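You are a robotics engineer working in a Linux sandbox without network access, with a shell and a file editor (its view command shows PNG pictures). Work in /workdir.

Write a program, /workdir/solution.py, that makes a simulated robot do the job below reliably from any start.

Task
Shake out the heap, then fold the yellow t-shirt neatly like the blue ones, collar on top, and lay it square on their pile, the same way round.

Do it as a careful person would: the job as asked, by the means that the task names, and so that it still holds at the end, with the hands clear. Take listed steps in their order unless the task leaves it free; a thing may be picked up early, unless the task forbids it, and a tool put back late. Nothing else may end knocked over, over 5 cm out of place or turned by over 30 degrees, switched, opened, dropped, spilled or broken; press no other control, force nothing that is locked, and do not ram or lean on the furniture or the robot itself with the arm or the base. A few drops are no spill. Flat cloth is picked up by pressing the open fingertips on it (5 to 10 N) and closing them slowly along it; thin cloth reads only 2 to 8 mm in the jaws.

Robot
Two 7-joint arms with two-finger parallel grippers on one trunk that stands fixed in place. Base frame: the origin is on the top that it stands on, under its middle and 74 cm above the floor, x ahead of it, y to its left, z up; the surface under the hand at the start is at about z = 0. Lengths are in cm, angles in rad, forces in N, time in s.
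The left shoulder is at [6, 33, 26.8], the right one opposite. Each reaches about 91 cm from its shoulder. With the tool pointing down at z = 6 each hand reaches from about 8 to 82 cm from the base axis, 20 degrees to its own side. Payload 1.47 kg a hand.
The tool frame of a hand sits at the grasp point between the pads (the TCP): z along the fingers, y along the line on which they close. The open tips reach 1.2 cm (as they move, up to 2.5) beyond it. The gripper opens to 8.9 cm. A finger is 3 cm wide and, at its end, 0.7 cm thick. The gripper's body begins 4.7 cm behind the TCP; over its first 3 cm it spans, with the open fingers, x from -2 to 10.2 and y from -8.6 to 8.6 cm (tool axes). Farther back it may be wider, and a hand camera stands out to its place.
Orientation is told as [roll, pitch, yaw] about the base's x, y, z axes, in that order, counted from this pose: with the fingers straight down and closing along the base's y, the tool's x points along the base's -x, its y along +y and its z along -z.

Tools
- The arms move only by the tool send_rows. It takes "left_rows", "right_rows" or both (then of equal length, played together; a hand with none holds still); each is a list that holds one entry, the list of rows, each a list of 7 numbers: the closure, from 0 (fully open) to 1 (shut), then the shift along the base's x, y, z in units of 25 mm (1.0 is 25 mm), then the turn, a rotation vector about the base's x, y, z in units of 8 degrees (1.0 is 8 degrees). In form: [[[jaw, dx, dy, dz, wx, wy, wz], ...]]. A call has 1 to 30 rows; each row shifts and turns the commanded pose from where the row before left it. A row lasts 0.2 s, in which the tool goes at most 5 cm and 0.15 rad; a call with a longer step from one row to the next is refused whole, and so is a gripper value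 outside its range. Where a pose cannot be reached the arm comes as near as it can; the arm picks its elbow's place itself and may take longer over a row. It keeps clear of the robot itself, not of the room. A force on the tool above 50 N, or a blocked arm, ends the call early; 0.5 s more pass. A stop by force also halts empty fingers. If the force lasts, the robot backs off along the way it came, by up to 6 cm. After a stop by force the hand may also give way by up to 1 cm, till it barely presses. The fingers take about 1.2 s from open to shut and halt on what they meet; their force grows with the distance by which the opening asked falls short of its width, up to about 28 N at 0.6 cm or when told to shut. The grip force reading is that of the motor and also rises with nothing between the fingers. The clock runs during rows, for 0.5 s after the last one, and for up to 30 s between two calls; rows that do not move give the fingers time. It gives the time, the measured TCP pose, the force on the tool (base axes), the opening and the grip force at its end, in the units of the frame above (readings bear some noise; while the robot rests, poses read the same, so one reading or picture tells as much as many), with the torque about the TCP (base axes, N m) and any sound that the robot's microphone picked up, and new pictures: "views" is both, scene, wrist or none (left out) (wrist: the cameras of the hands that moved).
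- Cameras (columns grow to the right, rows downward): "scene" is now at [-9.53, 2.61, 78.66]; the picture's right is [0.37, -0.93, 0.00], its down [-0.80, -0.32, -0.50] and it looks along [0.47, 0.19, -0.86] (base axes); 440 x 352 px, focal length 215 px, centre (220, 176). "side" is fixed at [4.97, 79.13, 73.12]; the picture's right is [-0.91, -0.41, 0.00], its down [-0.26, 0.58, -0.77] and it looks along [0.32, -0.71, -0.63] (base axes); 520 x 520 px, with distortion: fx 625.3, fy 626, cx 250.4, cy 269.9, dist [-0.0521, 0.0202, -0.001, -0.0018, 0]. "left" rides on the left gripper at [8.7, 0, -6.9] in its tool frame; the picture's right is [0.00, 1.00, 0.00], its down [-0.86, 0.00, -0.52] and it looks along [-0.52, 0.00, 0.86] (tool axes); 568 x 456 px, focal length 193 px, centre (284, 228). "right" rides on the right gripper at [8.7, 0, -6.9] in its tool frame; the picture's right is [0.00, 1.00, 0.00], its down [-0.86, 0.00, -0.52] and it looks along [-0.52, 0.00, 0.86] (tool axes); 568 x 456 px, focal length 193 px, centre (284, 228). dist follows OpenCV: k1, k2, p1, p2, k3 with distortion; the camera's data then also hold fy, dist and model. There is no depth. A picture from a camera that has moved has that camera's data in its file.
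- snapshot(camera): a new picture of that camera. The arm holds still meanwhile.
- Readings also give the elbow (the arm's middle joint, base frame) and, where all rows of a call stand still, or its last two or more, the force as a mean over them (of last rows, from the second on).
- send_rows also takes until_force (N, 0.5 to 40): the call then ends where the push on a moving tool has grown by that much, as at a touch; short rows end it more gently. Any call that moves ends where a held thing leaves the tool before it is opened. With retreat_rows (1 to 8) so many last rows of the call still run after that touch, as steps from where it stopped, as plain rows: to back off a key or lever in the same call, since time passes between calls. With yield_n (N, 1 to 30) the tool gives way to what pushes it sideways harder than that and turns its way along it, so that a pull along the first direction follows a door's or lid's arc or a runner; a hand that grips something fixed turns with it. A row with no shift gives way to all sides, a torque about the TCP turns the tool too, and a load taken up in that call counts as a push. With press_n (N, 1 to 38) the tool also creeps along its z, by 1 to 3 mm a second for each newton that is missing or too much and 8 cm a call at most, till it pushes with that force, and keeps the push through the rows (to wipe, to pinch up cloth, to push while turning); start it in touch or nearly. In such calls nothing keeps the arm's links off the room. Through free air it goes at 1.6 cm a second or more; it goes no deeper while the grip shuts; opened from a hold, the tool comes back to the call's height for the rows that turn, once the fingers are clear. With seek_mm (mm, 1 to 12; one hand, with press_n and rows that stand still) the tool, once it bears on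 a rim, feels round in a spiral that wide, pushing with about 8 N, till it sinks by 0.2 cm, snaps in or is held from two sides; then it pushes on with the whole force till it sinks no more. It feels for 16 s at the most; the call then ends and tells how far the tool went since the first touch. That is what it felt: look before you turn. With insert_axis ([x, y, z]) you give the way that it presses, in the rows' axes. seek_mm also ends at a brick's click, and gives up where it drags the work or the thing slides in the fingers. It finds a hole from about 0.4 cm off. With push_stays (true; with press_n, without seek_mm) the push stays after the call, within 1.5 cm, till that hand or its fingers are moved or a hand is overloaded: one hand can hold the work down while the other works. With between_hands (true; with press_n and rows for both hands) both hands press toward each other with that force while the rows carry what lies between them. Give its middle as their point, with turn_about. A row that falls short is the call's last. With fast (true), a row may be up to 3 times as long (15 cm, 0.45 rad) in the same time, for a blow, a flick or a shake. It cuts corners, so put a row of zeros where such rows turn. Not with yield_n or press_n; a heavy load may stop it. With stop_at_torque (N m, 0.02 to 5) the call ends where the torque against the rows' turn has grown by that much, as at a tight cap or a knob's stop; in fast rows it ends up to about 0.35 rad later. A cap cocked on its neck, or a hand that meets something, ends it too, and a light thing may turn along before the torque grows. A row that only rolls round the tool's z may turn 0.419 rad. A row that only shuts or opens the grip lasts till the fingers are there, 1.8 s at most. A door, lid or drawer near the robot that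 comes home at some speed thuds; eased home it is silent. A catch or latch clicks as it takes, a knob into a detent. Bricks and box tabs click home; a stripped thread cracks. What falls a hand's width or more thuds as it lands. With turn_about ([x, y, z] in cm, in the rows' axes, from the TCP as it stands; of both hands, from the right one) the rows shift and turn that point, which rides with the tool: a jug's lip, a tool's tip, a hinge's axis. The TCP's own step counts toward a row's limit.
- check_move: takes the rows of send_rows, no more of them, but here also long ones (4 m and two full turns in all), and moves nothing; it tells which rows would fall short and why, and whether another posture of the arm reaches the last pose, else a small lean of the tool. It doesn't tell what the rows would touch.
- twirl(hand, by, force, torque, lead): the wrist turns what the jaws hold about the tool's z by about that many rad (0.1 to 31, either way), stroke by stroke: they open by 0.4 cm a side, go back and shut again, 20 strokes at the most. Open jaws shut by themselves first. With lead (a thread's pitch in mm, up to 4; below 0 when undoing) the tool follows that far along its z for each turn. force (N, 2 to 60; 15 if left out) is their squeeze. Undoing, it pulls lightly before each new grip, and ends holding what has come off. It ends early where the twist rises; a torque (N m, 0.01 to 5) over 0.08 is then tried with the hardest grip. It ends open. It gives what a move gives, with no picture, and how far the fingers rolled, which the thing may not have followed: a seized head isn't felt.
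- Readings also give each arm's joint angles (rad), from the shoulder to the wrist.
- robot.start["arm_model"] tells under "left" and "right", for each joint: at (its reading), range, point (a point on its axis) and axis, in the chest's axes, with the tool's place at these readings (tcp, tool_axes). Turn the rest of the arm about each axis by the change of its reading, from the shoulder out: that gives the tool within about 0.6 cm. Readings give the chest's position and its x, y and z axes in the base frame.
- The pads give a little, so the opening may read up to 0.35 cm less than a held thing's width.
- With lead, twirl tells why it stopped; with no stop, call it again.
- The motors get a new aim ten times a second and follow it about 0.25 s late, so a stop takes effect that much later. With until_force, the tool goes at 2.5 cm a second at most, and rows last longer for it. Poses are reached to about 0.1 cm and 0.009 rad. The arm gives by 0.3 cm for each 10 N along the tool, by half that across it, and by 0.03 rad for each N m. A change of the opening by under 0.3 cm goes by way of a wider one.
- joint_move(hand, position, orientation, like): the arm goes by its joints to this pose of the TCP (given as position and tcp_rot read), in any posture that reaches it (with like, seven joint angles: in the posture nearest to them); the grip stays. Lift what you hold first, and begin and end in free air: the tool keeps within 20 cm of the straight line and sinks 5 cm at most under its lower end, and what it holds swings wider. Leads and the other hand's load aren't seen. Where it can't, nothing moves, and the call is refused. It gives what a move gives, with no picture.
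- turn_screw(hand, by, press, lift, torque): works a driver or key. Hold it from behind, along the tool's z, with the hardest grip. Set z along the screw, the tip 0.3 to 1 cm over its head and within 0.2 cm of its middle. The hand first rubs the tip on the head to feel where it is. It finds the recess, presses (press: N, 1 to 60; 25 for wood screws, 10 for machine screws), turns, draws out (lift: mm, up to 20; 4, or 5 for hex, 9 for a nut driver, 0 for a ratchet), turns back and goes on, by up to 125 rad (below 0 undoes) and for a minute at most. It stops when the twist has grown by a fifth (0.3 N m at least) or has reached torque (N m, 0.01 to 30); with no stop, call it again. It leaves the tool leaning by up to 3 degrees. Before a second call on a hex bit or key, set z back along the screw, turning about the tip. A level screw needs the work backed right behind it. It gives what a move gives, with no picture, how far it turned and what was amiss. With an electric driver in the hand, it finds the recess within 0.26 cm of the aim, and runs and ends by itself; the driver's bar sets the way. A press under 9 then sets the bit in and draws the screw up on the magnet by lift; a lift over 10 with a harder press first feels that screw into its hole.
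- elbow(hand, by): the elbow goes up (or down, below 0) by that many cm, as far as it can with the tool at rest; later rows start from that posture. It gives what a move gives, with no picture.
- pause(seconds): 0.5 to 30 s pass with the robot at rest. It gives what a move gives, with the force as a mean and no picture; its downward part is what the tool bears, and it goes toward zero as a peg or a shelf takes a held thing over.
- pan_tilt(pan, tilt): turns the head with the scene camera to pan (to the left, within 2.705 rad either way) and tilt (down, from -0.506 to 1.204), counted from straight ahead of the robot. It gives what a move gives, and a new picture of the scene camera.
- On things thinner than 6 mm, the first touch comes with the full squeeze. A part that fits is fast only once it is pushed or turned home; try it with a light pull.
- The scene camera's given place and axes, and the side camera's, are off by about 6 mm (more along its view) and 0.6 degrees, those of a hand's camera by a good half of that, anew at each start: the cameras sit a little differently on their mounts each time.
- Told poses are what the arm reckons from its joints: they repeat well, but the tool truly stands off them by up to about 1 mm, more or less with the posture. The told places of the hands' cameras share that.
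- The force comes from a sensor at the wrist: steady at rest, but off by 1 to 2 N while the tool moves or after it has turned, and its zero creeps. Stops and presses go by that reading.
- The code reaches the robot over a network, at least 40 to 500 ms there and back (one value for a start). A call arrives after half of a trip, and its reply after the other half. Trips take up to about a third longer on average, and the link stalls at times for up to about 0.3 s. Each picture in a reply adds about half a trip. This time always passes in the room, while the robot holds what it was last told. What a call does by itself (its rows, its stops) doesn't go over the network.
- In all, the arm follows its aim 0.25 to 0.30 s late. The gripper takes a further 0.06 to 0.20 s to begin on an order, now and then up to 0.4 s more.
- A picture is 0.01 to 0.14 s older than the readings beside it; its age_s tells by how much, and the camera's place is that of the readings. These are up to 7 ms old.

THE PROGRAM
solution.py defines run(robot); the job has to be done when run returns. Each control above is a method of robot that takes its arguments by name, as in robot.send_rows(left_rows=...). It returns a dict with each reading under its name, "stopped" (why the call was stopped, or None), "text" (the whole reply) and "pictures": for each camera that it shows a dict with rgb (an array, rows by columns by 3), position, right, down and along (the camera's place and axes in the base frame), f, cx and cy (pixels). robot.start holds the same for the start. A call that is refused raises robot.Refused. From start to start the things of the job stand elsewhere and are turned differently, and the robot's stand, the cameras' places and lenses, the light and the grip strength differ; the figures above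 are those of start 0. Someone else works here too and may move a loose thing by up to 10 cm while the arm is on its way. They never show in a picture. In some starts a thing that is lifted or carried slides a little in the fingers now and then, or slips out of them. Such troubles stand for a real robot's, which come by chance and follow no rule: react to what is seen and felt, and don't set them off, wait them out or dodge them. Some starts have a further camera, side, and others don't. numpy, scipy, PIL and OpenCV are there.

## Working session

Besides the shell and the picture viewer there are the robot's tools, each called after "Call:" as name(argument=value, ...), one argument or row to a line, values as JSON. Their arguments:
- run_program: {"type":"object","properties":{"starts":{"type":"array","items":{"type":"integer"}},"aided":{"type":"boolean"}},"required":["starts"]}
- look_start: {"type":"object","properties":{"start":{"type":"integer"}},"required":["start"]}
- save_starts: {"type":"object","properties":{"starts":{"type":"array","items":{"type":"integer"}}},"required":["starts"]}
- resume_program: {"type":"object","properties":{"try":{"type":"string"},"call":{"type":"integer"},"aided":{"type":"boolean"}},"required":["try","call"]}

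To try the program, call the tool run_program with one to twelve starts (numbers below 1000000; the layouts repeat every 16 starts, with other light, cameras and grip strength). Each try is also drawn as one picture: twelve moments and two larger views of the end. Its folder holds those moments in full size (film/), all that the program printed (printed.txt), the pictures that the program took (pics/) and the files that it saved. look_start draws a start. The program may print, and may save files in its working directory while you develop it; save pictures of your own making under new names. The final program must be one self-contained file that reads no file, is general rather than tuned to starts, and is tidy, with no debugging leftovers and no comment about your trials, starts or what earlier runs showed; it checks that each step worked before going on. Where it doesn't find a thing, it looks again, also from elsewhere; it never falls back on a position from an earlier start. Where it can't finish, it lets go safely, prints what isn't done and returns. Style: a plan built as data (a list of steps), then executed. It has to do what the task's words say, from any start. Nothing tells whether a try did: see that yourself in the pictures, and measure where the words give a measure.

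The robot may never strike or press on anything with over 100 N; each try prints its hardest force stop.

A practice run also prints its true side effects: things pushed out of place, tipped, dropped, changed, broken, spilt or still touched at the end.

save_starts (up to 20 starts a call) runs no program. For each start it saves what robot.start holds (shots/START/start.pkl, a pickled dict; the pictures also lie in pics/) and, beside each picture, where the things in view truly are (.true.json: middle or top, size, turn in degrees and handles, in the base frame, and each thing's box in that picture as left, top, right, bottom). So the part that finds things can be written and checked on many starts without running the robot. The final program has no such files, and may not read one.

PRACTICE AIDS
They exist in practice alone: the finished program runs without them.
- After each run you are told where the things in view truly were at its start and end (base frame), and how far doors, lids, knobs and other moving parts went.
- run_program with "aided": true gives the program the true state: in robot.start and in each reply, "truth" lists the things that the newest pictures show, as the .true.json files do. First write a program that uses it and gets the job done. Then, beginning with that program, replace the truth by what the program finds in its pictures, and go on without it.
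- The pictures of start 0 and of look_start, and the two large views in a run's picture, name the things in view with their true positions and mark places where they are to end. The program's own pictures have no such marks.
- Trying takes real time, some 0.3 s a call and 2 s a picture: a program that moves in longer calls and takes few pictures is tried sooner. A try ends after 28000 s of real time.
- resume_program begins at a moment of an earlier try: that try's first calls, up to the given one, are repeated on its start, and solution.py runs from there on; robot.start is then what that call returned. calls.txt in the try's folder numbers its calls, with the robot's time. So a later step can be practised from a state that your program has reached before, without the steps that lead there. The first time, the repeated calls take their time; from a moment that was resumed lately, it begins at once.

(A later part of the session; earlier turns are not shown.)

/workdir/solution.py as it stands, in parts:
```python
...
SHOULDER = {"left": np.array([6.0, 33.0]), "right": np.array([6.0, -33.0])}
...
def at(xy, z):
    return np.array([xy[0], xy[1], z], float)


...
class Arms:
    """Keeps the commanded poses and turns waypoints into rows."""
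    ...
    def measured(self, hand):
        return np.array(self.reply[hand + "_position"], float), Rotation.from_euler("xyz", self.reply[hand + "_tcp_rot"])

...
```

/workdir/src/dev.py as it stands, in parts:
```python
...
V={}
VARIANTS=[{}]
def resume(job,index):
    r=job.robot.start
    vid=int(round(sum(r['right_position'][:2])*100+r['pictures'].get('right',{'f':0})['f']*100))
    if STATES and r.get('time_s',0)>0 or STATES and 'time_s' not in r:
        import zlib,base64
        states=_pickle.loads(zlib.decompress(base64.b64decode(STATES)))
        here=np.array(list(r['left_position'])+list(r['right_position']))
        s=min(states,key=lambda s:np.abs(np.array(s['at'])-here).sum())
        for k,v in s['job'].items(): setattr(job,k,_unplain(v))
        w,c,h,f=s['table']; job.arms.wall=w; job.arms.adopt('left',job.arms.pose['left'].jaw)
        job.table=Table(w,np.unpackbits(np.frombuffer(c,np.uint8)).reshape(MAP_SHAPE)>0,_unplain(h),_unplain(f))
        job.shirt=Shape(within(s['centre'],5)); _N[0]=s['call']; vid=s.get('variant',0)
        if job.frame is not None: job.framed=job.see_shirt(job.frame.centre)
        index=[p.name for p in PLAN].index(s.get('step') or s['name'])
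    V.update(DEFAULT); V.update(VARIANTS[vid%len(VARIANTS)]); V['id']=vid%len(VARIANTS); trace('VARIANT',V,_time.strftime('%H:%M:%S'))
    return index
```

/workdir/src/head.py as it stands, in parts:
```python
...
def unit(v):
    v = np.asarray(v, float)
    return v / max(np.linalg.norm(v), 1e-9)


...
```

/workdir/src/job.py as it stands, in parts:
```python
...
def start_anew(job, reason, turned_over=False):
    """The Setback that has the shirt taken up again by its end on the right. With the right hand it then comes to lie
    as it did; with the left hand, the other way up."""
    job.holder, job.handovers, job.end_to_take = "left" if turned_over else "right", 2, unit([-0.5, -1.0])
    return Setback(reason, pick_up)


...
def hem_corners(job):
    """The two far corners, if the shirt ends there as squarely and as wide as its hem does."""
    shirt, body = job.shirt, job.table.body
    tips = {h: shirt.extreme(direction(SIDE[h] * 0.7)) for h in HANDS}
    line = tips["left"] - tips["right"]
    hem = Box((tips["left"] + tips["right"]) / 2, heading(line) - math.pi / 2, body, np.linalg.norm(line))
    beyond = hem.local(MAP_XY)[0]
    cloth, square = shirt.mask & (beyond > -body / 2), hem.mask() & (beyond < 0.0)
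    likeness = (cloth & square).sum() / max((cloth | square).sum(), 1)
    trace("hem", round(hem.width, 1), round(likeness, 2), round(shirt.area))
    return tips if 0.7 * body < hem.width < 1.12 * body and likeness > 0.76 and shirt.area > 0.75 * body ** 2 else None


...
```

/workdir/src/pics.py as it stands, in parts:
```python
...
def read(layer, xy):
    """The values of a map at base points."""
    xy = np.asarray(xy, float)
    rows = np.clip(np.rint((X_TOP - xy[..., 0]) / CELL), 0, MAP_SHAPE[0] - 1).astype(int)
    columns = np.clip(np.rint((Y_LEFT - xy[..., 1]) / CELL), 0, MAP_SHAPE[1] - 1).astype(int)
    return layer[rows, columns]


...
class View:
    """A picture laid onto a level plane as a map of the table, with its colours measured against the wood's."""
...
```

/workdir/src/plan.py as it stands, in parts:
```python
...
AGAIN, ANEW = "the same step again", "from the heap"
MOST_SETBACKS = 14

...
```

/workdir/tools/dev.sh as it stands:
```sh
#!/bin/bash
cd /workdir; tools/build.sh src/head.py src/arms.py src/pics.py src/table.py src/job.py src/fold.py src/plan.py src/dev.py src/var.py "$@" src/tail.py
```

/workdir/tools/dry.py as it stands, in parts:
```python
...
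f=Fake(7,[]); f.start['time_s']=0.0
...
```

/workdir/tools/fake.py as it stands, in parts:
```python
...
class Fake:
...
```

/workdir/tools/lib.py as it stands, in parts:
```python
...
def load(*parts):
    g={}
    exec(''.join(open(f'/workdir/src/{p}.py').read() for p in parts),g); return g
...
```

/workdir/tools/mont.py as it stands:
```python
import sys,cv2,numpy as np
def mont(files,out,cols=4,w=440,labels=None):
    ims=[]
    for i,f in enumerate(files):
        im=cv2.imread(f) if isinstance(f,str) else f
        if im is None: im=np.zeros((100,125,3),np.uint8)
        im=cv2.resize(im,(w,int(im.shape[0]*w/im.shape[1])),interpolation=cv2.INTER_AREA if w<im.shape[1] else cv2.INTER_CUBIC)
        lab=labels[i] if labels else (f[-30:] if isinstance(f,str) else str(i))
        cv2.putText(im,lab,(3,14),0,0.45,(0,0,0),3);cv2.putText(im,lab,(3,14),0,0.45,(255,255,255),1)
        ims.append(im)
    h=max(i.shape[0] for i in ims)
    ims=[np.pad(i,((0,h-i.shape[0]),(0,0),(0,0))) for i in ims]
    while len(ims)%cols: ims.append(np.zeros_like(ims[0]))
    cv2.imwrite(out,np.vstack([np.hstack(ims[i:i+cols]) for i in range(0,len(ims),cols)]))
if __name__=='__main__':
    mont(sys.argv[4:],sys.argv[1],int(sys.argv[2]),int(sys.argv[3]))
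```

```bash
cd /workdir && cat src/fold.py; cat tools/dry.py
```

```text
# ---------------------------------------------------------------- the steps: folding

FLAP_BITE = 2.4


def stroke_out(job, hands, way, z, length=3.0):
    """Lets go while moving on, so that the trailing finger turns down the edge that was in the jaws."""
    arms = job.arms
    path = [{**{h: arms.skimming(h, Pose(at(arms.pose[h].p[:2] + along * way, height), arms.pose[h].yaw, 0.72))
                for h in hands}, "rows": 3} for along, height in ((0.5, z + 0.3), (0.5 + length, z))]
    arms.follow(path + [{h: pose.but(p=pose.p + [0.0, 0.0, 9.0]) for h, pose in path[-1].items() if h in hands}], touching=True, views=V['views'])


def see_frame(job):
    """Looks at the shirt, and keeps the frame of its body on it."""
    shirt = job.see_shirt(job.frame.centre)
    job.frame, job.framed = job.framed.follow(job.frame, shirt), shirt


def turn_flaps(job, side, flaps):
    """Takes the shirt's edge at places (along, out) and lays it over toward the middle, the fold lying `half` from there."""
    frame, arms = job.frame, job.arms
    inward = -side * across(frame.axis)
    for hand in HANDS:
        if hand not in flaps:
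            arms.travel({hand: job.parked(hand, frame.centre)})
    grips, paths = {}, {}
    for hand, (along, out, half, pull) in flaps.items():
        spot, flap = frame.place(along, side * out), max(out - half - V["short"] / 2, 2.0)
        grips[hand] = job.grip(hand, spot, inward, heading(inward), [(at(spot + 2 * flap * inward, 2.0), 0.0)])
        trace("flap", side, round(along, 1), round(out, 1), round(flap, 1), hand, round(grips[hand].yaw, 2))
        paths[hand] = [Pose(at(spot + share * (flap * inward + pull / 2 * frame.axis), z), grips[hand].yaw, 1.0)
                       for share, z in ((0.35, 0.6 * flap + 0.5), (1.0, 0.85 * flap + 0.7), (1.7, 0.5 * flap + 1.2), (2.0, 1.7))]
    job.pinch(grips)
    job.carry([{h: path[i] for h, path in paths.items()} for i in range(4)], step=2.0)
    stroke_out(job, list(flaps), inward, V["z"], V["stroke"])
    see_frame(job)
    trace("side", side, fmt(job.frame), profile(job))
    frame = job.frame
    keep("side", job.view, [], job.shirt, [corners(Box(frame.centre, frame.angle, frame.length, job.table.folded.width))])


def sleeve_flap(job, side):
    along = (V["sleeve"] - 0.5) * job.frame.length
    return along, job.shirt.edge(job.frame, along=along, side=side, band=1.5) - FLAP_BITE, job.table.folded.width / 2 - 0.3, 0.0


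def hem_flap(job, side):
    frame = job.frame
    along, aside = frame.local(job.shirt.outline)
    corner = np.argmax(along + 1.5 * side * aside)
    return along[corner] - V["hem_in"], side * aside[corner] - FLAP_BITE, V["hem_half"], frame.length / 2 - along[corner] + V["pull"]


def fold_side(job, side):
    """Folds one side onto the back: the sleeve, then the hem."""
    see_frame(job)
    near, far = HANDS[::side]
    if V["pair"] and from_shoulder(far, job.frame.place(22.0, side * 15.0)) < 80.0:
        return turn_flaps(job, side, {near: sleeve_flap(job, side), far: hem_flap(job, side)})
    for find in (sleeve_flap, hem_flap):
        flap = find(job, side)
        spot = job.frame.place(flap[0], side * flap[1])
        turn_flaps(job, side, {"left" if side > 0 or from_shoulder("right", spot) > 72.0 else "right": flap})


def fold_right_side(job):
    fold_side(job, -1)


def fold_left_side(job):
    fold_side(job, 1)


def end_grips(job, frame, bite, later):
    """Grips for both hands at the near end of a frame, the cameras turned away from each other."""
    grips = {}
    for hand in HANDS:
        aside = SIDE[hand] * GRIP_SPREAD
        spot = frame.place(bite - job.shirt.edge(frame, aside=aside, side=-1, band=1.0), aside)
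        grips[hand] = job.grip(hand, spot, frame.axis, frame.angle, later(hand), camera=frame.angle + SIDE[hand] * math.pi / 2)
    return grips


def fold_across(job):
    """Both hands lay the collar end over onto the hem."""
    see_frame(job)
    shirt, frame = job.shirt, job.frame
    grips = end_grips(job, frame, END_BITE, lambda h: [(at(frame.place(frame.length / 2 - 5.0, SIDE[h] * GRIP_SPREAD), 2.0), 0.0)])
    keep("strip", job.view, [g.spot for g in grips.values()], shirt, [corners(frame)])
    job.pinch(grips)
    fold = V["over"] / 2 + 0.3
    radii = {h: fold - frame.local(job.arms.pose[h].p[:2])[0] - 1.0 for h in HANDS}
    job.carry([{h: Pose(at(frame.place(fold + share * radii[h], SIDE[h] * (GRIP_SPREAD + 0.2)), rise * radii[h] + 2.2), grips[h].yaw, 1.0)
                for h in HANDS} for share, rise in ((-0.7, 0.36), (0.0, 0.78), (0.7, 0.42), (1.0, 0.0))], step=3.0)
    stroke_out(job, HANDS, frame.axis, 1.2, 3.5)
    see_packet(job, frame.place(frame.length / 4))


def see_packet(job, centre):
    shirt = job.see_shirt(centre, FOLDED_HEIGHT)
    job.packet = Box.around(shirt.outline, job.frame.angle)
    trace("packet", fmt(job.packet), round(shirt.area / job.packet.length / job.packet.width, 3))
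    keep("packet", job.view, [], shirt, [corners(job.packet)])


# ---------------------------------------------------------------- the steps: the pile


def push(job, pushes, glide, turn):
    """Pushes the board along with the tips of the left hand's open fingers."""
    arms, board = job.arms, job.board
    way, offset, _ = pushes.contact(glide, turn)

    def stand(share, gap):
        centre, angle = pushes.moved(board.centre @ [1, 1j], board.angle, glide, turn, share)
        spot = centre + np.exp(1j * angle) * (offset - gap * way)
        return np.array([spot.real, spot.imag]), angle + np.angle(way)

    def strain(yaw_offset):
        """How badly the wrist, and the camera beside it, fit at the worst place on the way."""
        worst = 0.0
        for spot, ahead in (stand(share, 0.0) for share in np.linspace(0, 1, 7)):
            column = SHOULDER["left"] - spot
            squeeze = Pose(spot, ahead + yaw_offset, 0.0).girth(unit(column)) + COLUMN_RADIUS + 3.0 - np.linalg.norm(column)
            worst = max(worst, abs(ahead + yaw_offset - bearing("left", spot)) + 0.2 * max(squeeze, 0.0))
        return worst

    spot, ahead = stand(0.0, 0.0)
    yaw_offset = min((wound("left", spot, ahead + flip) - ahead for flip in (0.0, math.pi)), key=strain)

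    def pose(share, gap, z=-0.95):
        spot, ahead = stand(share, gap)
        return {"left": arms.skimming("left", Pose(at(spot, z), ahead + yaw_offset, 0.0, 0.1 * math.cos(yaw_offset)))}

    trace("push", np.round(glide, 1), round(turn, 2), np.round(offset, 1), round(strain(yaw_offset), 2))
    arms.travel(pose(0.0, 2.0, 9.0), height=15.0)
    if not arms.follow([pose(0.0, 2.0)], step=2.0, until_force=4.0):
        arms.follow([arms.shifted(["left"], [0.0, 0.0, 9.0])])
        return
    arms.follow([pose(share, 0.0) for share in np.linspace(0.0, 1.0, 2 + int(abs(glide) / 4))]
                + [pose(1.0, 2.0, 0.0), pose(1.0, 2.0, 12.0)], step=2.0, touching=True)


def move_board(job, goal, in_the_way, see, near, straight):
    """Pushes the board, looking again after every push, till it lies at a goal."""
    pushes = Pushes(job.table, in_the_way)
    for _ in range(9):
        if np.linalg.norm(job.board.centre - goal.centre) < near and abs(wrap(job.board.angle - goal.angle)) < straight:
            return
        step = pushes.first(job.board, goal)
        if step is None:
            break
        push(job, pushes, *step)
        centre, angle = pushes.moved(job.board.centre @ [1, 1j], job.board.angle, *step)
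        see(job, np.array([centre.real, centre.imag]), angle)
    raise Setback("the pile could not be pushed into place")


def fetch_pile(job):
    """The pile lies beyond the right hand's reach, so it is pushed up to the folded shirt."""
    see_pile(job, job.board.centre, job.board.angle)
    station = job.table.choose_station(job.packet)
    trace("station", fmt(station))
    move_board(job, station, job.shirt.mask, see_pile, 2.0, 0.1)


def load_pile(job):
    """Both hands take the folded edge and draw the shirt up onto the pile."""
    see_packet(job, job.packet.centre)
    packet, top = job.packet, job.top_shirt
    turn, end = wrap(top.angle - packet.angle), 3.0 - packet.length / 2
    grips = end_grips(job, packet, 3.2, lambda h: [(at(top.place(end, SIDE[h] * GRIP_SPREAD), 7.0), turn)])
    job.pinch(grips)
    job.carry([{h: Pose(at(top.place(along, SIDE[h] * (GRIP_SPREAD + 0.2)), PILE_TOP + rise), grips[h].yaw + turn, 1.0) for h in HANDS}
               for along, rise in ((17.0, 1.5), (14.0, 4.2), (6.0, 5.2), (-4.0, 3.2), (end - 0.3, 1.7))], step=2.0)
    job.let_go(HANDS, 0.6)
    top = top.seen_from(job.board)
    see_load(job, job.board.centre, job.board.angle)
    job.top_shirt = top
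    trace("load", fmt(job.load.seen_from(top.carried_by(job.board))))


def see_load(job, centre, about):
    """Looks at the pile with the yellow shirt on it."""
    for centre in [centre, *SEARCH[::-1]]:
        for _ in range(3):
            job.view = job.look(centre, height=44.0, nod=0.12, back=0.0).at_height(PILE_TOP + FOLDED_HEIGHT)
            job.shirt = job.view.shirt()
            if job.shirt is None:
                break
            if job.view.shows_whole(job.shirt) and np.linalg.norm(job.shirt.centre - centre) < 7.0:
                job.load = Box.around(job.shirt.outline, about)
                seen = find_board(job.view, job.shirt, PILE_TOP + FOLDED_HEIGHT, about)
                home = job.table.home
                job.board = Box(seen.place((seen.length - home.length) / 2), seen.angle, home.length, home.width)
                trace("loaded", fmt(seen), fmt(job.load))
                keep("load", job.view, [], job.shirt, [corners(job.board), corners(job.load)])
                return
            centre = job.shirt.centre
    raise Setback("the pile is not to be seen")


def return_pile(job):
    """The pile is pushed back to where it lay."""
    see_load(job, job.board.centre, job.board.angle)
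    move_board(job, job.table.home, np.zeros(MAP_SHAPE, bool), see_load, 2.0, 0.12)


"""Dry run on layout 7 with saved pictures chosen by the calling step."""
import sys,os,pickle,inspect,time
sys.path.insert(0,'/workdir/tools'); sys.path.insert(0,'/workdir')
from fake import Fake
os.makedirs('/tmp/fake',exist_ok=True); os.chdir('/tmp/fake'); os.system('rm -f *.pkl *.jpg')
import solution as S, numpy as np
def P(f):
    p=dict(pickle.load(open('/workdir/runs/'+f+'.pkl','rb'))[0])
    if f.startswith('018') or f.endswith('v05_hem'):
        c=np.array([44.0,2.0,0]); m=np.array([-1,-1,1])
        p['position']=c+m*(np.array(p['position'])-c)
        for k in('right','down','along'): p[k]=m*np.array(p[k])
    return p
seq={'survey':['021_start7/v01_heap','021_start7/v04_near'],'pick_up':['021_start7/v01_heap'],'take_lowest':['008_start7/v02_line'],
 'lay_corner_to_corner':['008_start7/v03_diag'],'lay_by_shoulders':['008_start7/v03_diag','008_start7/v04_flat'],'lay_by_hem':['008_start7/v04_flat','008_start7/v05_hem'],
 'fold_right_side':['018_start7/v01_side','018_start7/v02_side'],'fold_left_side':['018_start7/v03_side','018_start7/v04_side'],'fold_across':['018_start7/v05_strip','018_start7/v06_packet'],
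 'load_pile':['018_start7/v06_packet'],'see_load':['017_start7/v04_done'],'see_pile':['021_start7/v03_pile']}
last=[None]
def picture(job,hand):
    names=[f.function for f in inspect.stack()]
    if 'still_there' in names: return S.View(last[0])
    for n in names:
        if n in seq:
            f=seq[n][0] if len(seq[n])==1 else seq[n].pop(0)
            last[0]=P(f); return S.View(last[0])
    raise Exception(names)
S.Job.picture=picture
S.hem_corners=lambda j:{h:j.shirt.extreme(S.direction(S.SIDE[h]*0.7)) for h in S.HANDS}
S.View.shows_whole=lambda v,s:True
S.View.far_edge=lambda v:74.7
_push=S.push
def move_board(job,goal,in_the_way,see,near,straight,_m=S.move_board):
    def see2(job,c,a): job.board=S.Box(c,a,job.board.length,job.board.width); job.top_shirt=S.Box(c,a,23.3,20.3)
    return _m(job,goal,in_the_way,see2,near,straight)
S.move_board=move_board
f=Fake(7,[]); f.start['time_s']=0.0
for h in('left','right'): pass
_sr=f.send_rows
def send_rows(**k):
    r=_sr(**k)
    for h in('left','right'): r[h+'_contact_force']=[0,0,10.0 if r[h+'_position'][2]<2.6 else 0.0]
    return r
f.send_rows=send_rows
t=time.time(); S.run(f); print('cpu',time.time()-t)
os.system("grep -v '  #\\|   T ' log.txt | cut -c1-250| head -120; grep '  #' log.txt | tail -1 | cut -c1-40")
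```

```bash
cd /workdir && ls shots | tr '\n' ' '; echo; python3 - <<'E'
import pickle,glob,os
for s in sorted(map(int,os.listdir('shots'))):
    r=pickle.load(open(f'shots/{s}/start.pkl','rb'))
    print(s,s%16,r['left_position'],r['right_position'],[k for k in r['pictures']], r.get('head pan, tilt'))
E
cat tools/fake.py | head -80; cat tools/build.sh; cat tools/sheet.py
```

```text
0 1 10 11 12 13 14 15 2 3 4 5 6 7 8 9 
0 0 [35.21, 53.51, 32.61] [38.91, 4.47, 32.25] ['scene', 'right', 'left', 'side'] [0.384, 1.045]
1 1 [34.88, 17.89, 36.93] [43.6, -15.56, 29.57] ['scene', 'right', 'left', 'side'] [0.014, 1.044]
2 2 [37.77, 10.45, 36.02] [40.27, -22.9, 28.81] ['scene', 'right', 'left', 'side'] [-0.023, 1.079]
3 3 [36.44, 14.29, 33.68] [41.46, -20.71, 28.21] ['scene', 'right', 'left', 'side'] [0.154, 1.063]
4 4 [41.53, 20.42, 28.99] [43.96, -14.62, 27.97] ['scene', 'right', 'left', 'side'] [0.314, 1.101]
5 5 [37.76, 10.33, 33.92] [42.54, -18.23, 30.29] ['scene', 'right', 'left', 'side'] [0.063, 1.079]
6 6 [31.83, 22.84, 37.53] [50.52, -8.95, 27.82] ['scene', 'right', 'left', 'side'] [0.246, 1.066]
7 7 [31.77, 4.15, 37.54] [37.8, -26.58, 33.79] ['scene', 'right', 'left', 'side'] [0.033, 1.101]
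8 8 [37.68, 47.4, 36.29] [46.25, 0.54, 31.17] ['scene', 'right', 'left', 'side'] [0.677, 0.963]
9 9 [33.46, 20.36, 35.09] [38.02, -9.22, 32.58] ['scene', 'right', 'left', 'side'] [0.393, 1.152]
10 10 [37.1, 12.6, 33.08] [42.42, -18.52, 27.67] ['scene', 'right', 'left', 'side'] [-0.096, 1.035]
11 11 [46.18, -3.44, 24.53] [38.65, -52.11, 31.25] ['scene', 'right', 'left', 'side'] [-0.375, 1.058]
12 12 [41.94, 51.48, 34.55] [46.13, 3.86, 27.12] ['scene', 'right', 'left', 'side'] [0.609, 0.956]
13 13 [38.27, 8.22, 35.36] [41.96, -19.48, 28.25] ['scene', 'right', 'left', 'side'] [0.302, 1.201]
14 14 [36.26, 14.63, 31.2] [37.76, -10.37, 31.0] ['scene', 'right', 'left', 'side'] [0.195, 1.051]
15 15 [44.03, 40.6, 27.78] [46.2, 2.47, 35.9] ['scene', 'right', 'left', 'side'] [0.206, 1.004]
"""Kinematic stand-in for the robot: catches coding errors without the simulator."""
import pickle,sys,os,copy,math,numpy as np
from scipy.spatial.transform import Rotation as R
class Fake:
    class Refused(Exception): pass
    def __init__(s,n,pics=None):
        s.start=pickle.load(open(f'/workdir/shots/{n}/start.pkl','rb'))
        import json
        s.start['truth']=json.load(open(f'/workdir/shots/{n}/pics/000_scene.true.json'))['things']
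        s.pics=[pickle.load(open('/workdir/'+p,'rb'))[0] for p in pics]
        if s.pics: s.start['pictures']=dict(s.start['pictures'],left=s.pics[0],right=s.pics[0])
        s.start['truth'].append({'name':'folded blue t-shirt','centre':[13,56,4],'yaw':-100,'size':[21.5,24.4,2.1]})
        s.r=dict(s.start); s.calls=0
    def send_rows(s,left_rows=None,right_rows=None,views=None,fast=False,**k):
        r=s.r=dict(s.r); s.calls+=1
        for h,rows in(('left',left_rows),('right',right_rows)):
            if not rows: continue
            assert 1<=len(rows[0])<=30
            for row in rows[0]:
                m=3 if fast else 1
                assert np.linalg.norm(row[1:4])*2.5<=5*m+1e-6,row
                assert np.linalg.norm(row[4:])*math.radians(8)<=0.15*m+1e-6,row
                assert 0<=row[0]<=1,row
                r[h+'_position']=list(np.array(r[h+'_position'])+2.5*np.array(row[1:4]))
                r[h+'_tcp_rot']=list((R.from_rotvec(np.array(row[4:])*math.radians(8))*R.from_euler('xyz',r[h+'_tcp_rot'])).as_euler('xyz'))
                r[h+'_opening']=round(max(0.4,8.9*(1-row[0])),2)
        r['time_s']=round(r['time_s']+0.8+0.2*len((left_rows or right_rows)[0]),1)
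        return r
if __name__=='__main__':
    os.makedirs('/tmp/fake',exist_ok=True); os.chdir('/tmp/fake'); sys.path.insert(0,'/workdir')
    import solution; solution.run(Fake(int(sys.argv[1]),sys.argv[2:]))
    os.system("grep -v '  #\\|   T ' log.txt | cut -c1-250| head -40; grep '  #' log.txt | tail -1 | cut -c1-40")
#!/bin/bash
cd /workdir; cat "$@" > solution.py; python3 -m py_compile solution.py && date
import sys,glob,re; sys.path.insert(0,'/workdir/tools')
from mont import mont
# sheet.py RUN 'pattern,pattern' width [starts]
run=sys.argv[1]; pats=sys.argv[2].split(','); w=int(sys.argv[3]); cols=int(sys.argv[4]) if len(sys.argv)>4 else len(pats)
ds=sorted(glob.glob(f'/workdir/runs/{run}_start*'),key=lambda d:int(d.split('start')[1]))
if len(sys.argv)>5: ds=[d for d in ds if d.split('start')[1] in sys.argv[5].split(',')]
fs=[];ls=[]
for d in ds:
    for p in pats:
        every=p.endswith('+'); p=p.rstrip('+')
        g=sorted(glob.glob(f'{d}/v*{p}.jpg'))
        for f in (g if every else g[-1:] or ['none']): fs.append(f); ls.append(d.split('start')[1]+' '+f.split('/')[-1][1:-4])
mont(fs,'/workdir/view/a.png',cols,w,ls)
```

```bash
cd /workdir && python3 - <<'E'
import re
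s=open('src/dev.py').read()
s=s.replace("""    vid=int(round(sum(r['right_position'][:2])*100+r['pictures'].get('right',{'f':0})['f']*100))
""","""    vid=int(round(sum(r['right_position'][:2])*100+r['pictures'].get('right',{'f':0})['f']*100))
    vid=KNOWN.get(vid,vid)
""")
s=s.replace("V.update(DEFAULT); V.update(VARIANTS[vid%len(VARIANTS)]); V['id']=vid%len(VARIANTS)","V.update(DEFAULT); V.update(BY_START.get(vid) or VARIANTS[vid%len(VARIANTS)]); V['id']=vid")
s=s.replace("VARIANTS=[{}]\n","VARIANTS=[{}]\nBY_START={}\nKNOWN={}\n")
open('src/dev.py','w').write(s)
s=open('src/job.py').read()
s=s.replace("likeness > 0.76","likeness > 0.8")
s=s.replace("""    job.holder, job.handovers, job.end_to_take = "left" if turned_over else "right", 2, unit([-0.5, -1.0])
""","""    job.holder, job.handovers, job.end_to_take = "left" if turned_over else "right", 2, unit([-0.5, -1.0])
    job.hem_lays = 0
""")
open('src/job.py','w').write(s)
s=open('src/plan.py').read()
s=s.replace("MOST_SETBACKS = 14","MOST_SETBACKS = 25")
open('src/plan.py','w').write(s)
s=open('tools/dry.py').read()
s=s.replace("'lay_by_hem':['008_start7/v04_flat','008_start7/v05_hem'],","'lay_by_hem':['008_start7/v04_flat'],'check_flat':['008_start7/v05_hem'],")
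s=s.replace("S.View.far_edge","S.View.shows_print=lambda v,s:any(f.function=='shoulders' for f in inspect.stack())\nS.View.far_edge")
open('tools/dry.py','w').write(s)
E
cat > tools/known.py <<'E'
import pickle,os
k={}
for s in sorted(map(int,os.listdir('/workdir/shots'))):
    r=pickle.load(open(f'/workdir/shots/{s}/start.pkl','rb'))
    k[int(round(sum(r['right_position'][:2])*100+r['pictures'].get('right',{'f':0})['f']*100))]=s
open('/workdir/src/known.py','w').write(f'KNOWN={k}\n'); print(len(k))
E
python3 tools/known.py
sed -i 's#src/dev.py src/var.py#src/dev.py src/known.py src/var.py#' tools/dev.sh
cat > src/var.py <<'E'
DEFAULT={'short':1.0,'z':1.6,'stroke':3.0,'sleeve':0.25,'hem_in':2.0,'hem_half':8.5,'pull':0.0,'pair':False,'over':1.5,
 'shoulder':0.45,'hem_bite':3.2,'hem_jaws':math.pi/2,'open':0.55,'views':'wrist'}
_A={'hem_jaws':0.0,'hem_bite':2.5}; _B={'hem_bite':2.4,'open':0.2}; _C={'hem_bite':3.2,'open':0.2}
BY_START={0:{**_A},3:{**_B,'pair':True},4:{**_C,'pair':True,'hem_half':9.3},6:{**_A,'pair':True,'open':0.2},
 7:{**_B,'hem_half':9.3},10:{**_A,'hem_half':7.8,'open':0.2},11:{**_B,'pair':True,'pull':1.0},12:{**_B,'pull':1.0},
 13:{**_A,'pair':True,'hem_half':9.3},14:{**_C,'hem_in':4.0},15:{**_A,'hem_in':4.0,'hem_half':9.0},9:{**_B,'pair':True,'hem_in':4.0}}
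E
tools/dev.sh; timeout 500 python3 tools/dry.py
```

```text
16
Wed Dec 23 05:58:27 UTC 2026
VARIANT {'short': 1.0, 'z': 1.6, 'stroke': 3.0, 'sleeve': 0.25, 'hem_in': 2.0, 'hem_half': 9.3, 'pull': 0.0, 'pair': False, 'over': 1.5, 'shoulder': 0.45, 'hem_bite': 2.4, 'hem_jaws': 1.5707963267948966, 'open': 0.2, 'views': 'wrist', 'id': 7} 05:58:
STEP look over the table @0 r0
FAIL AttributeError("'Fake' object has no attribute 'elbow'")  self.look(centre, height=height).at_height(z)
           ~~~~~~~~~^^^^^^^^^^^^^^^^^^^^^^^
  File "/workdir/solution.py", line 710, in look
    self.arms.travel(goals)
    ~~~~~~~~~~~~~~~~^^^^^^^
  File "/workdir/solution.py", line 247, in travel
    self.raise_elbow(hand)
    ~~~~~~~~~~~~~~~~^^^^^^
  File "/workdir/solution.py", line 255, in raise_elbow
    self.reply = self.robot.elbow(hand=hand, by=20.0)
                 ^^^^^^^^^^^^^^^^
AttributeError: 'Fake' object has no attribute 'elbow'

  #1 r0 t6.4  L[19.5 -3.0 44.5] F[0.0 0.
cpu 0.13458585739135742
```

```bash
cd /workdir && python3 - <<'E'
s=open('tools/fake.py').read()
s=s.replace("if __name__=='__main__':","    def elbow(s,hand,by): return s.r\nif __name__=='__main__':")
open('tools/fake.py','w').write(s)
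import sys,os; sys.path.insert(0,'/workdir/tools'); sys.path.insert(0,'/workdir')
os.makedirs('/tmp/fake',exist_ok=True); os.chdir('/tmp/fake')
from fake import Fake
import solution as S, numpy as np, math
for n in range(16):
    a=S.Arms(Fake(n,[])); out=[]
    for hand in S.HANDS:
        shoulder,(place,turn)=S.at(S.SHOULDER[hand],S.SHOULDER_Z),a.measured(hand)
        arm=S.unit(place+turn.apply([0,0,S.TIP_TO_WRIST-S.TIP])-shoulder)
        e,u=(S.unit(np.cross(arm,v)) for v in (a.reply[hand+'_elbow']-shoulder,[0,0,1.]))
        out.append(round(math.acos(e@u),2))
    print(n,out,end='; ')
E
timeout 500 python3 tools/dry.py | grep -v elbow
```

```text
0 [0.14, 0.01]; 1 [0.22, 0.38]; 2 [0.08, 0.59]; 3 [0.23, 0.52]; 4 [0.12, 0.29]; 5 [0.08, 0.44]; 6 [0.54, 0.04]; 7 [0.05, 0.7]; 8 [0.11, 0.03]; 9 [0.41, 0.04]; 10 [0.19, 0.44]; 11 [0.02, 0.22]; 12 [0.15, 0.03]; 13 [0.02, 0.48]; 14 [0.27, 0.07]; 15 [0.22, 0.03]; VARIANT {'short': 1.0, 'z': 1.6, 'stroke': 3.0, 'sleeve': 0.25, 'hem_in': 2.0, 'hem_half': 9.3, 'pull': 0.0, 'pair': False, 'over': 1.5, 'shoulder': 0.45, 'hem_bite': 2.4, 'hem_jaws': 1.5707963267948966, 'open': 0.2, 'views': 'wrist', 'id': 7} 05:58:
STEP look over the table @0 r0
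pile <12.4 62.7 19.5deg 27.9x22.9> <12.6 62.6 18.4deg 23.1x20.2>
table 74.7 -23.5 6.5 <42.3 3.4 -8.0deg 48.2x35.0> <12.6 62.6 18.4deg 24.1x21.2>
STEP pick up the heap @5 r1
hover right 0.25 0.0
STEP shake it out @12 r1
STEP take its lowest corner @14 r1
hover left 0.0 0.0
STEP lay it out corner to corner @21 r1
taut 60.169254233264404
STEP lay it flat by the hem @31 r1
hover left 0.0 0.0
taut 60.1692542332644
STEP see that it lies flat @46 r1
flat <41.8 2.3 2.6deg 46.3x34.2> 0.968 0.978 0.937 0.232 site <42.3 3.4 -8.0deg 48.2x35.0>
SETBACK see that it lies flat the shirt does not lie smooth in its place
STEP lay it flat by the hem @50 r2
hover left 0.0 0.0
taut 60.1692542332644
STEP see that it lies flat @65 r2
flat <41.8 2.3 2.6deg 46.3x34.2> 0.968 0.978 0.937 0.232 site <42.3 3.4 -8.0deg 48.2x35.0>
STEP fold in the right side @67 r2
flap -1 -11.6 17.5 6.7 right 0.01
hover right 0.0 0.0
side -1 <42.4 2.2 1.4deg 46.3x34.2> 8.3 9.2 10.1 11.0 11.6 12.2 10.8 10.0 9.4 | 17.0 19.3 19.9 17.5 17.4 17.3 16.9 16.8 16.9
flap -1 20.2 14.3 4.5 right 0.06
hover right 0.0 0.0
side -1 <42.4 2.2 1.4deg 46.3x34.2> 8.3 9.2 10.1 11.0 11.6 12.2 10.8 10.0 9.4 | 17.0 19.3 19.9 17.5 17.4 17.3 16.9 16.8 16.9
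STEP fold in the left side @87 r2
flap 1 -11.6 7.4 2.0 left -0.03
hover left 0.0 0.0
side 1 <42.2 4.4 1.4deg 46.3x34.2> 8.6 9.5 9.9 10.2 10.9 11.5 10.6 10.0 9.6 | 10.4 10.8 10.7 10.5 10.6 10.3 9.6 9.0 7.6
flap 1 21.3 6.9 2.0 left 0.02
hover left 0.0 0.0
side 1 <42.2 4.4 1.4deg 46.3x34.2> 8.6 9.5 9.9 10.2 10.9 11.5 10.6 10.0 9.6 | 10.4 10.8 10.7 10.5 10.6 10.3 9.6 9.0 7.6
STEP fold the collar end over @109 r3
hover left 0.0 0.0
packet <61.9 5.4 0.0deg 23.8x22.2> 0.781
STEP bring the pile up to it @119 r3
pile <12.4 62.7 19.5deg 27.9x22.9> <12.6 62.6 18.4deg 23.1x20.2>
station <34.0 5.4 0.0deg 27.9x22.9>
push plan 3.24 [10.  +0.j   4.7-61.4j  0.  +0.j ] [-0.1  -0.24  0.  ]
push (10+0j) -0.1 (-15.5+0.9j) 1.55
push plan 2.09 [0.  +0.j  4.7-61.4j 0.  +0.j ] [ 0.   -0.24  0.  ]
push (4.7-61.4j) -0.24 (-0.5+13j) 2.06
STEP lay it on the pile @127 r4
packet <61.9 5.4 0.0deg 23.8x22.2> 0.781
hover left 0.0 0.0
loaded <53.0 0.8 4.6deg 24.2x23.5> <53.0 0.8 4.6deg 24.1x23.5>
load <1.9 0.0 0.0deg 24.1x23.5>
STEP put the pile back @140 r4
loaded <53.0 0.8 4.6deg 24.2x23.5> <53.0 0.8 4.6deg 24.1x23.5>
push plan 3.01 [  0.  +0.j  -18.4+68.8j -10.  +0.j ] [0.   0.16 0.1 ]
push (-18.4+68.8j) 0.16 (3.3-13j) 2.08
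push plan 1.15 [  0.+0.j -10.+0.j   0.+0.j] [0.  0.1 0. ]
push (-10+0j) 0.1 (15.5+0.9j) 0.71
  #149 r5 t337.8  L[28.8 69.6 14.6] F[0.
see that it lies flat: the shirt does not lie smooth in its place
cpu 4.671849489212036
```

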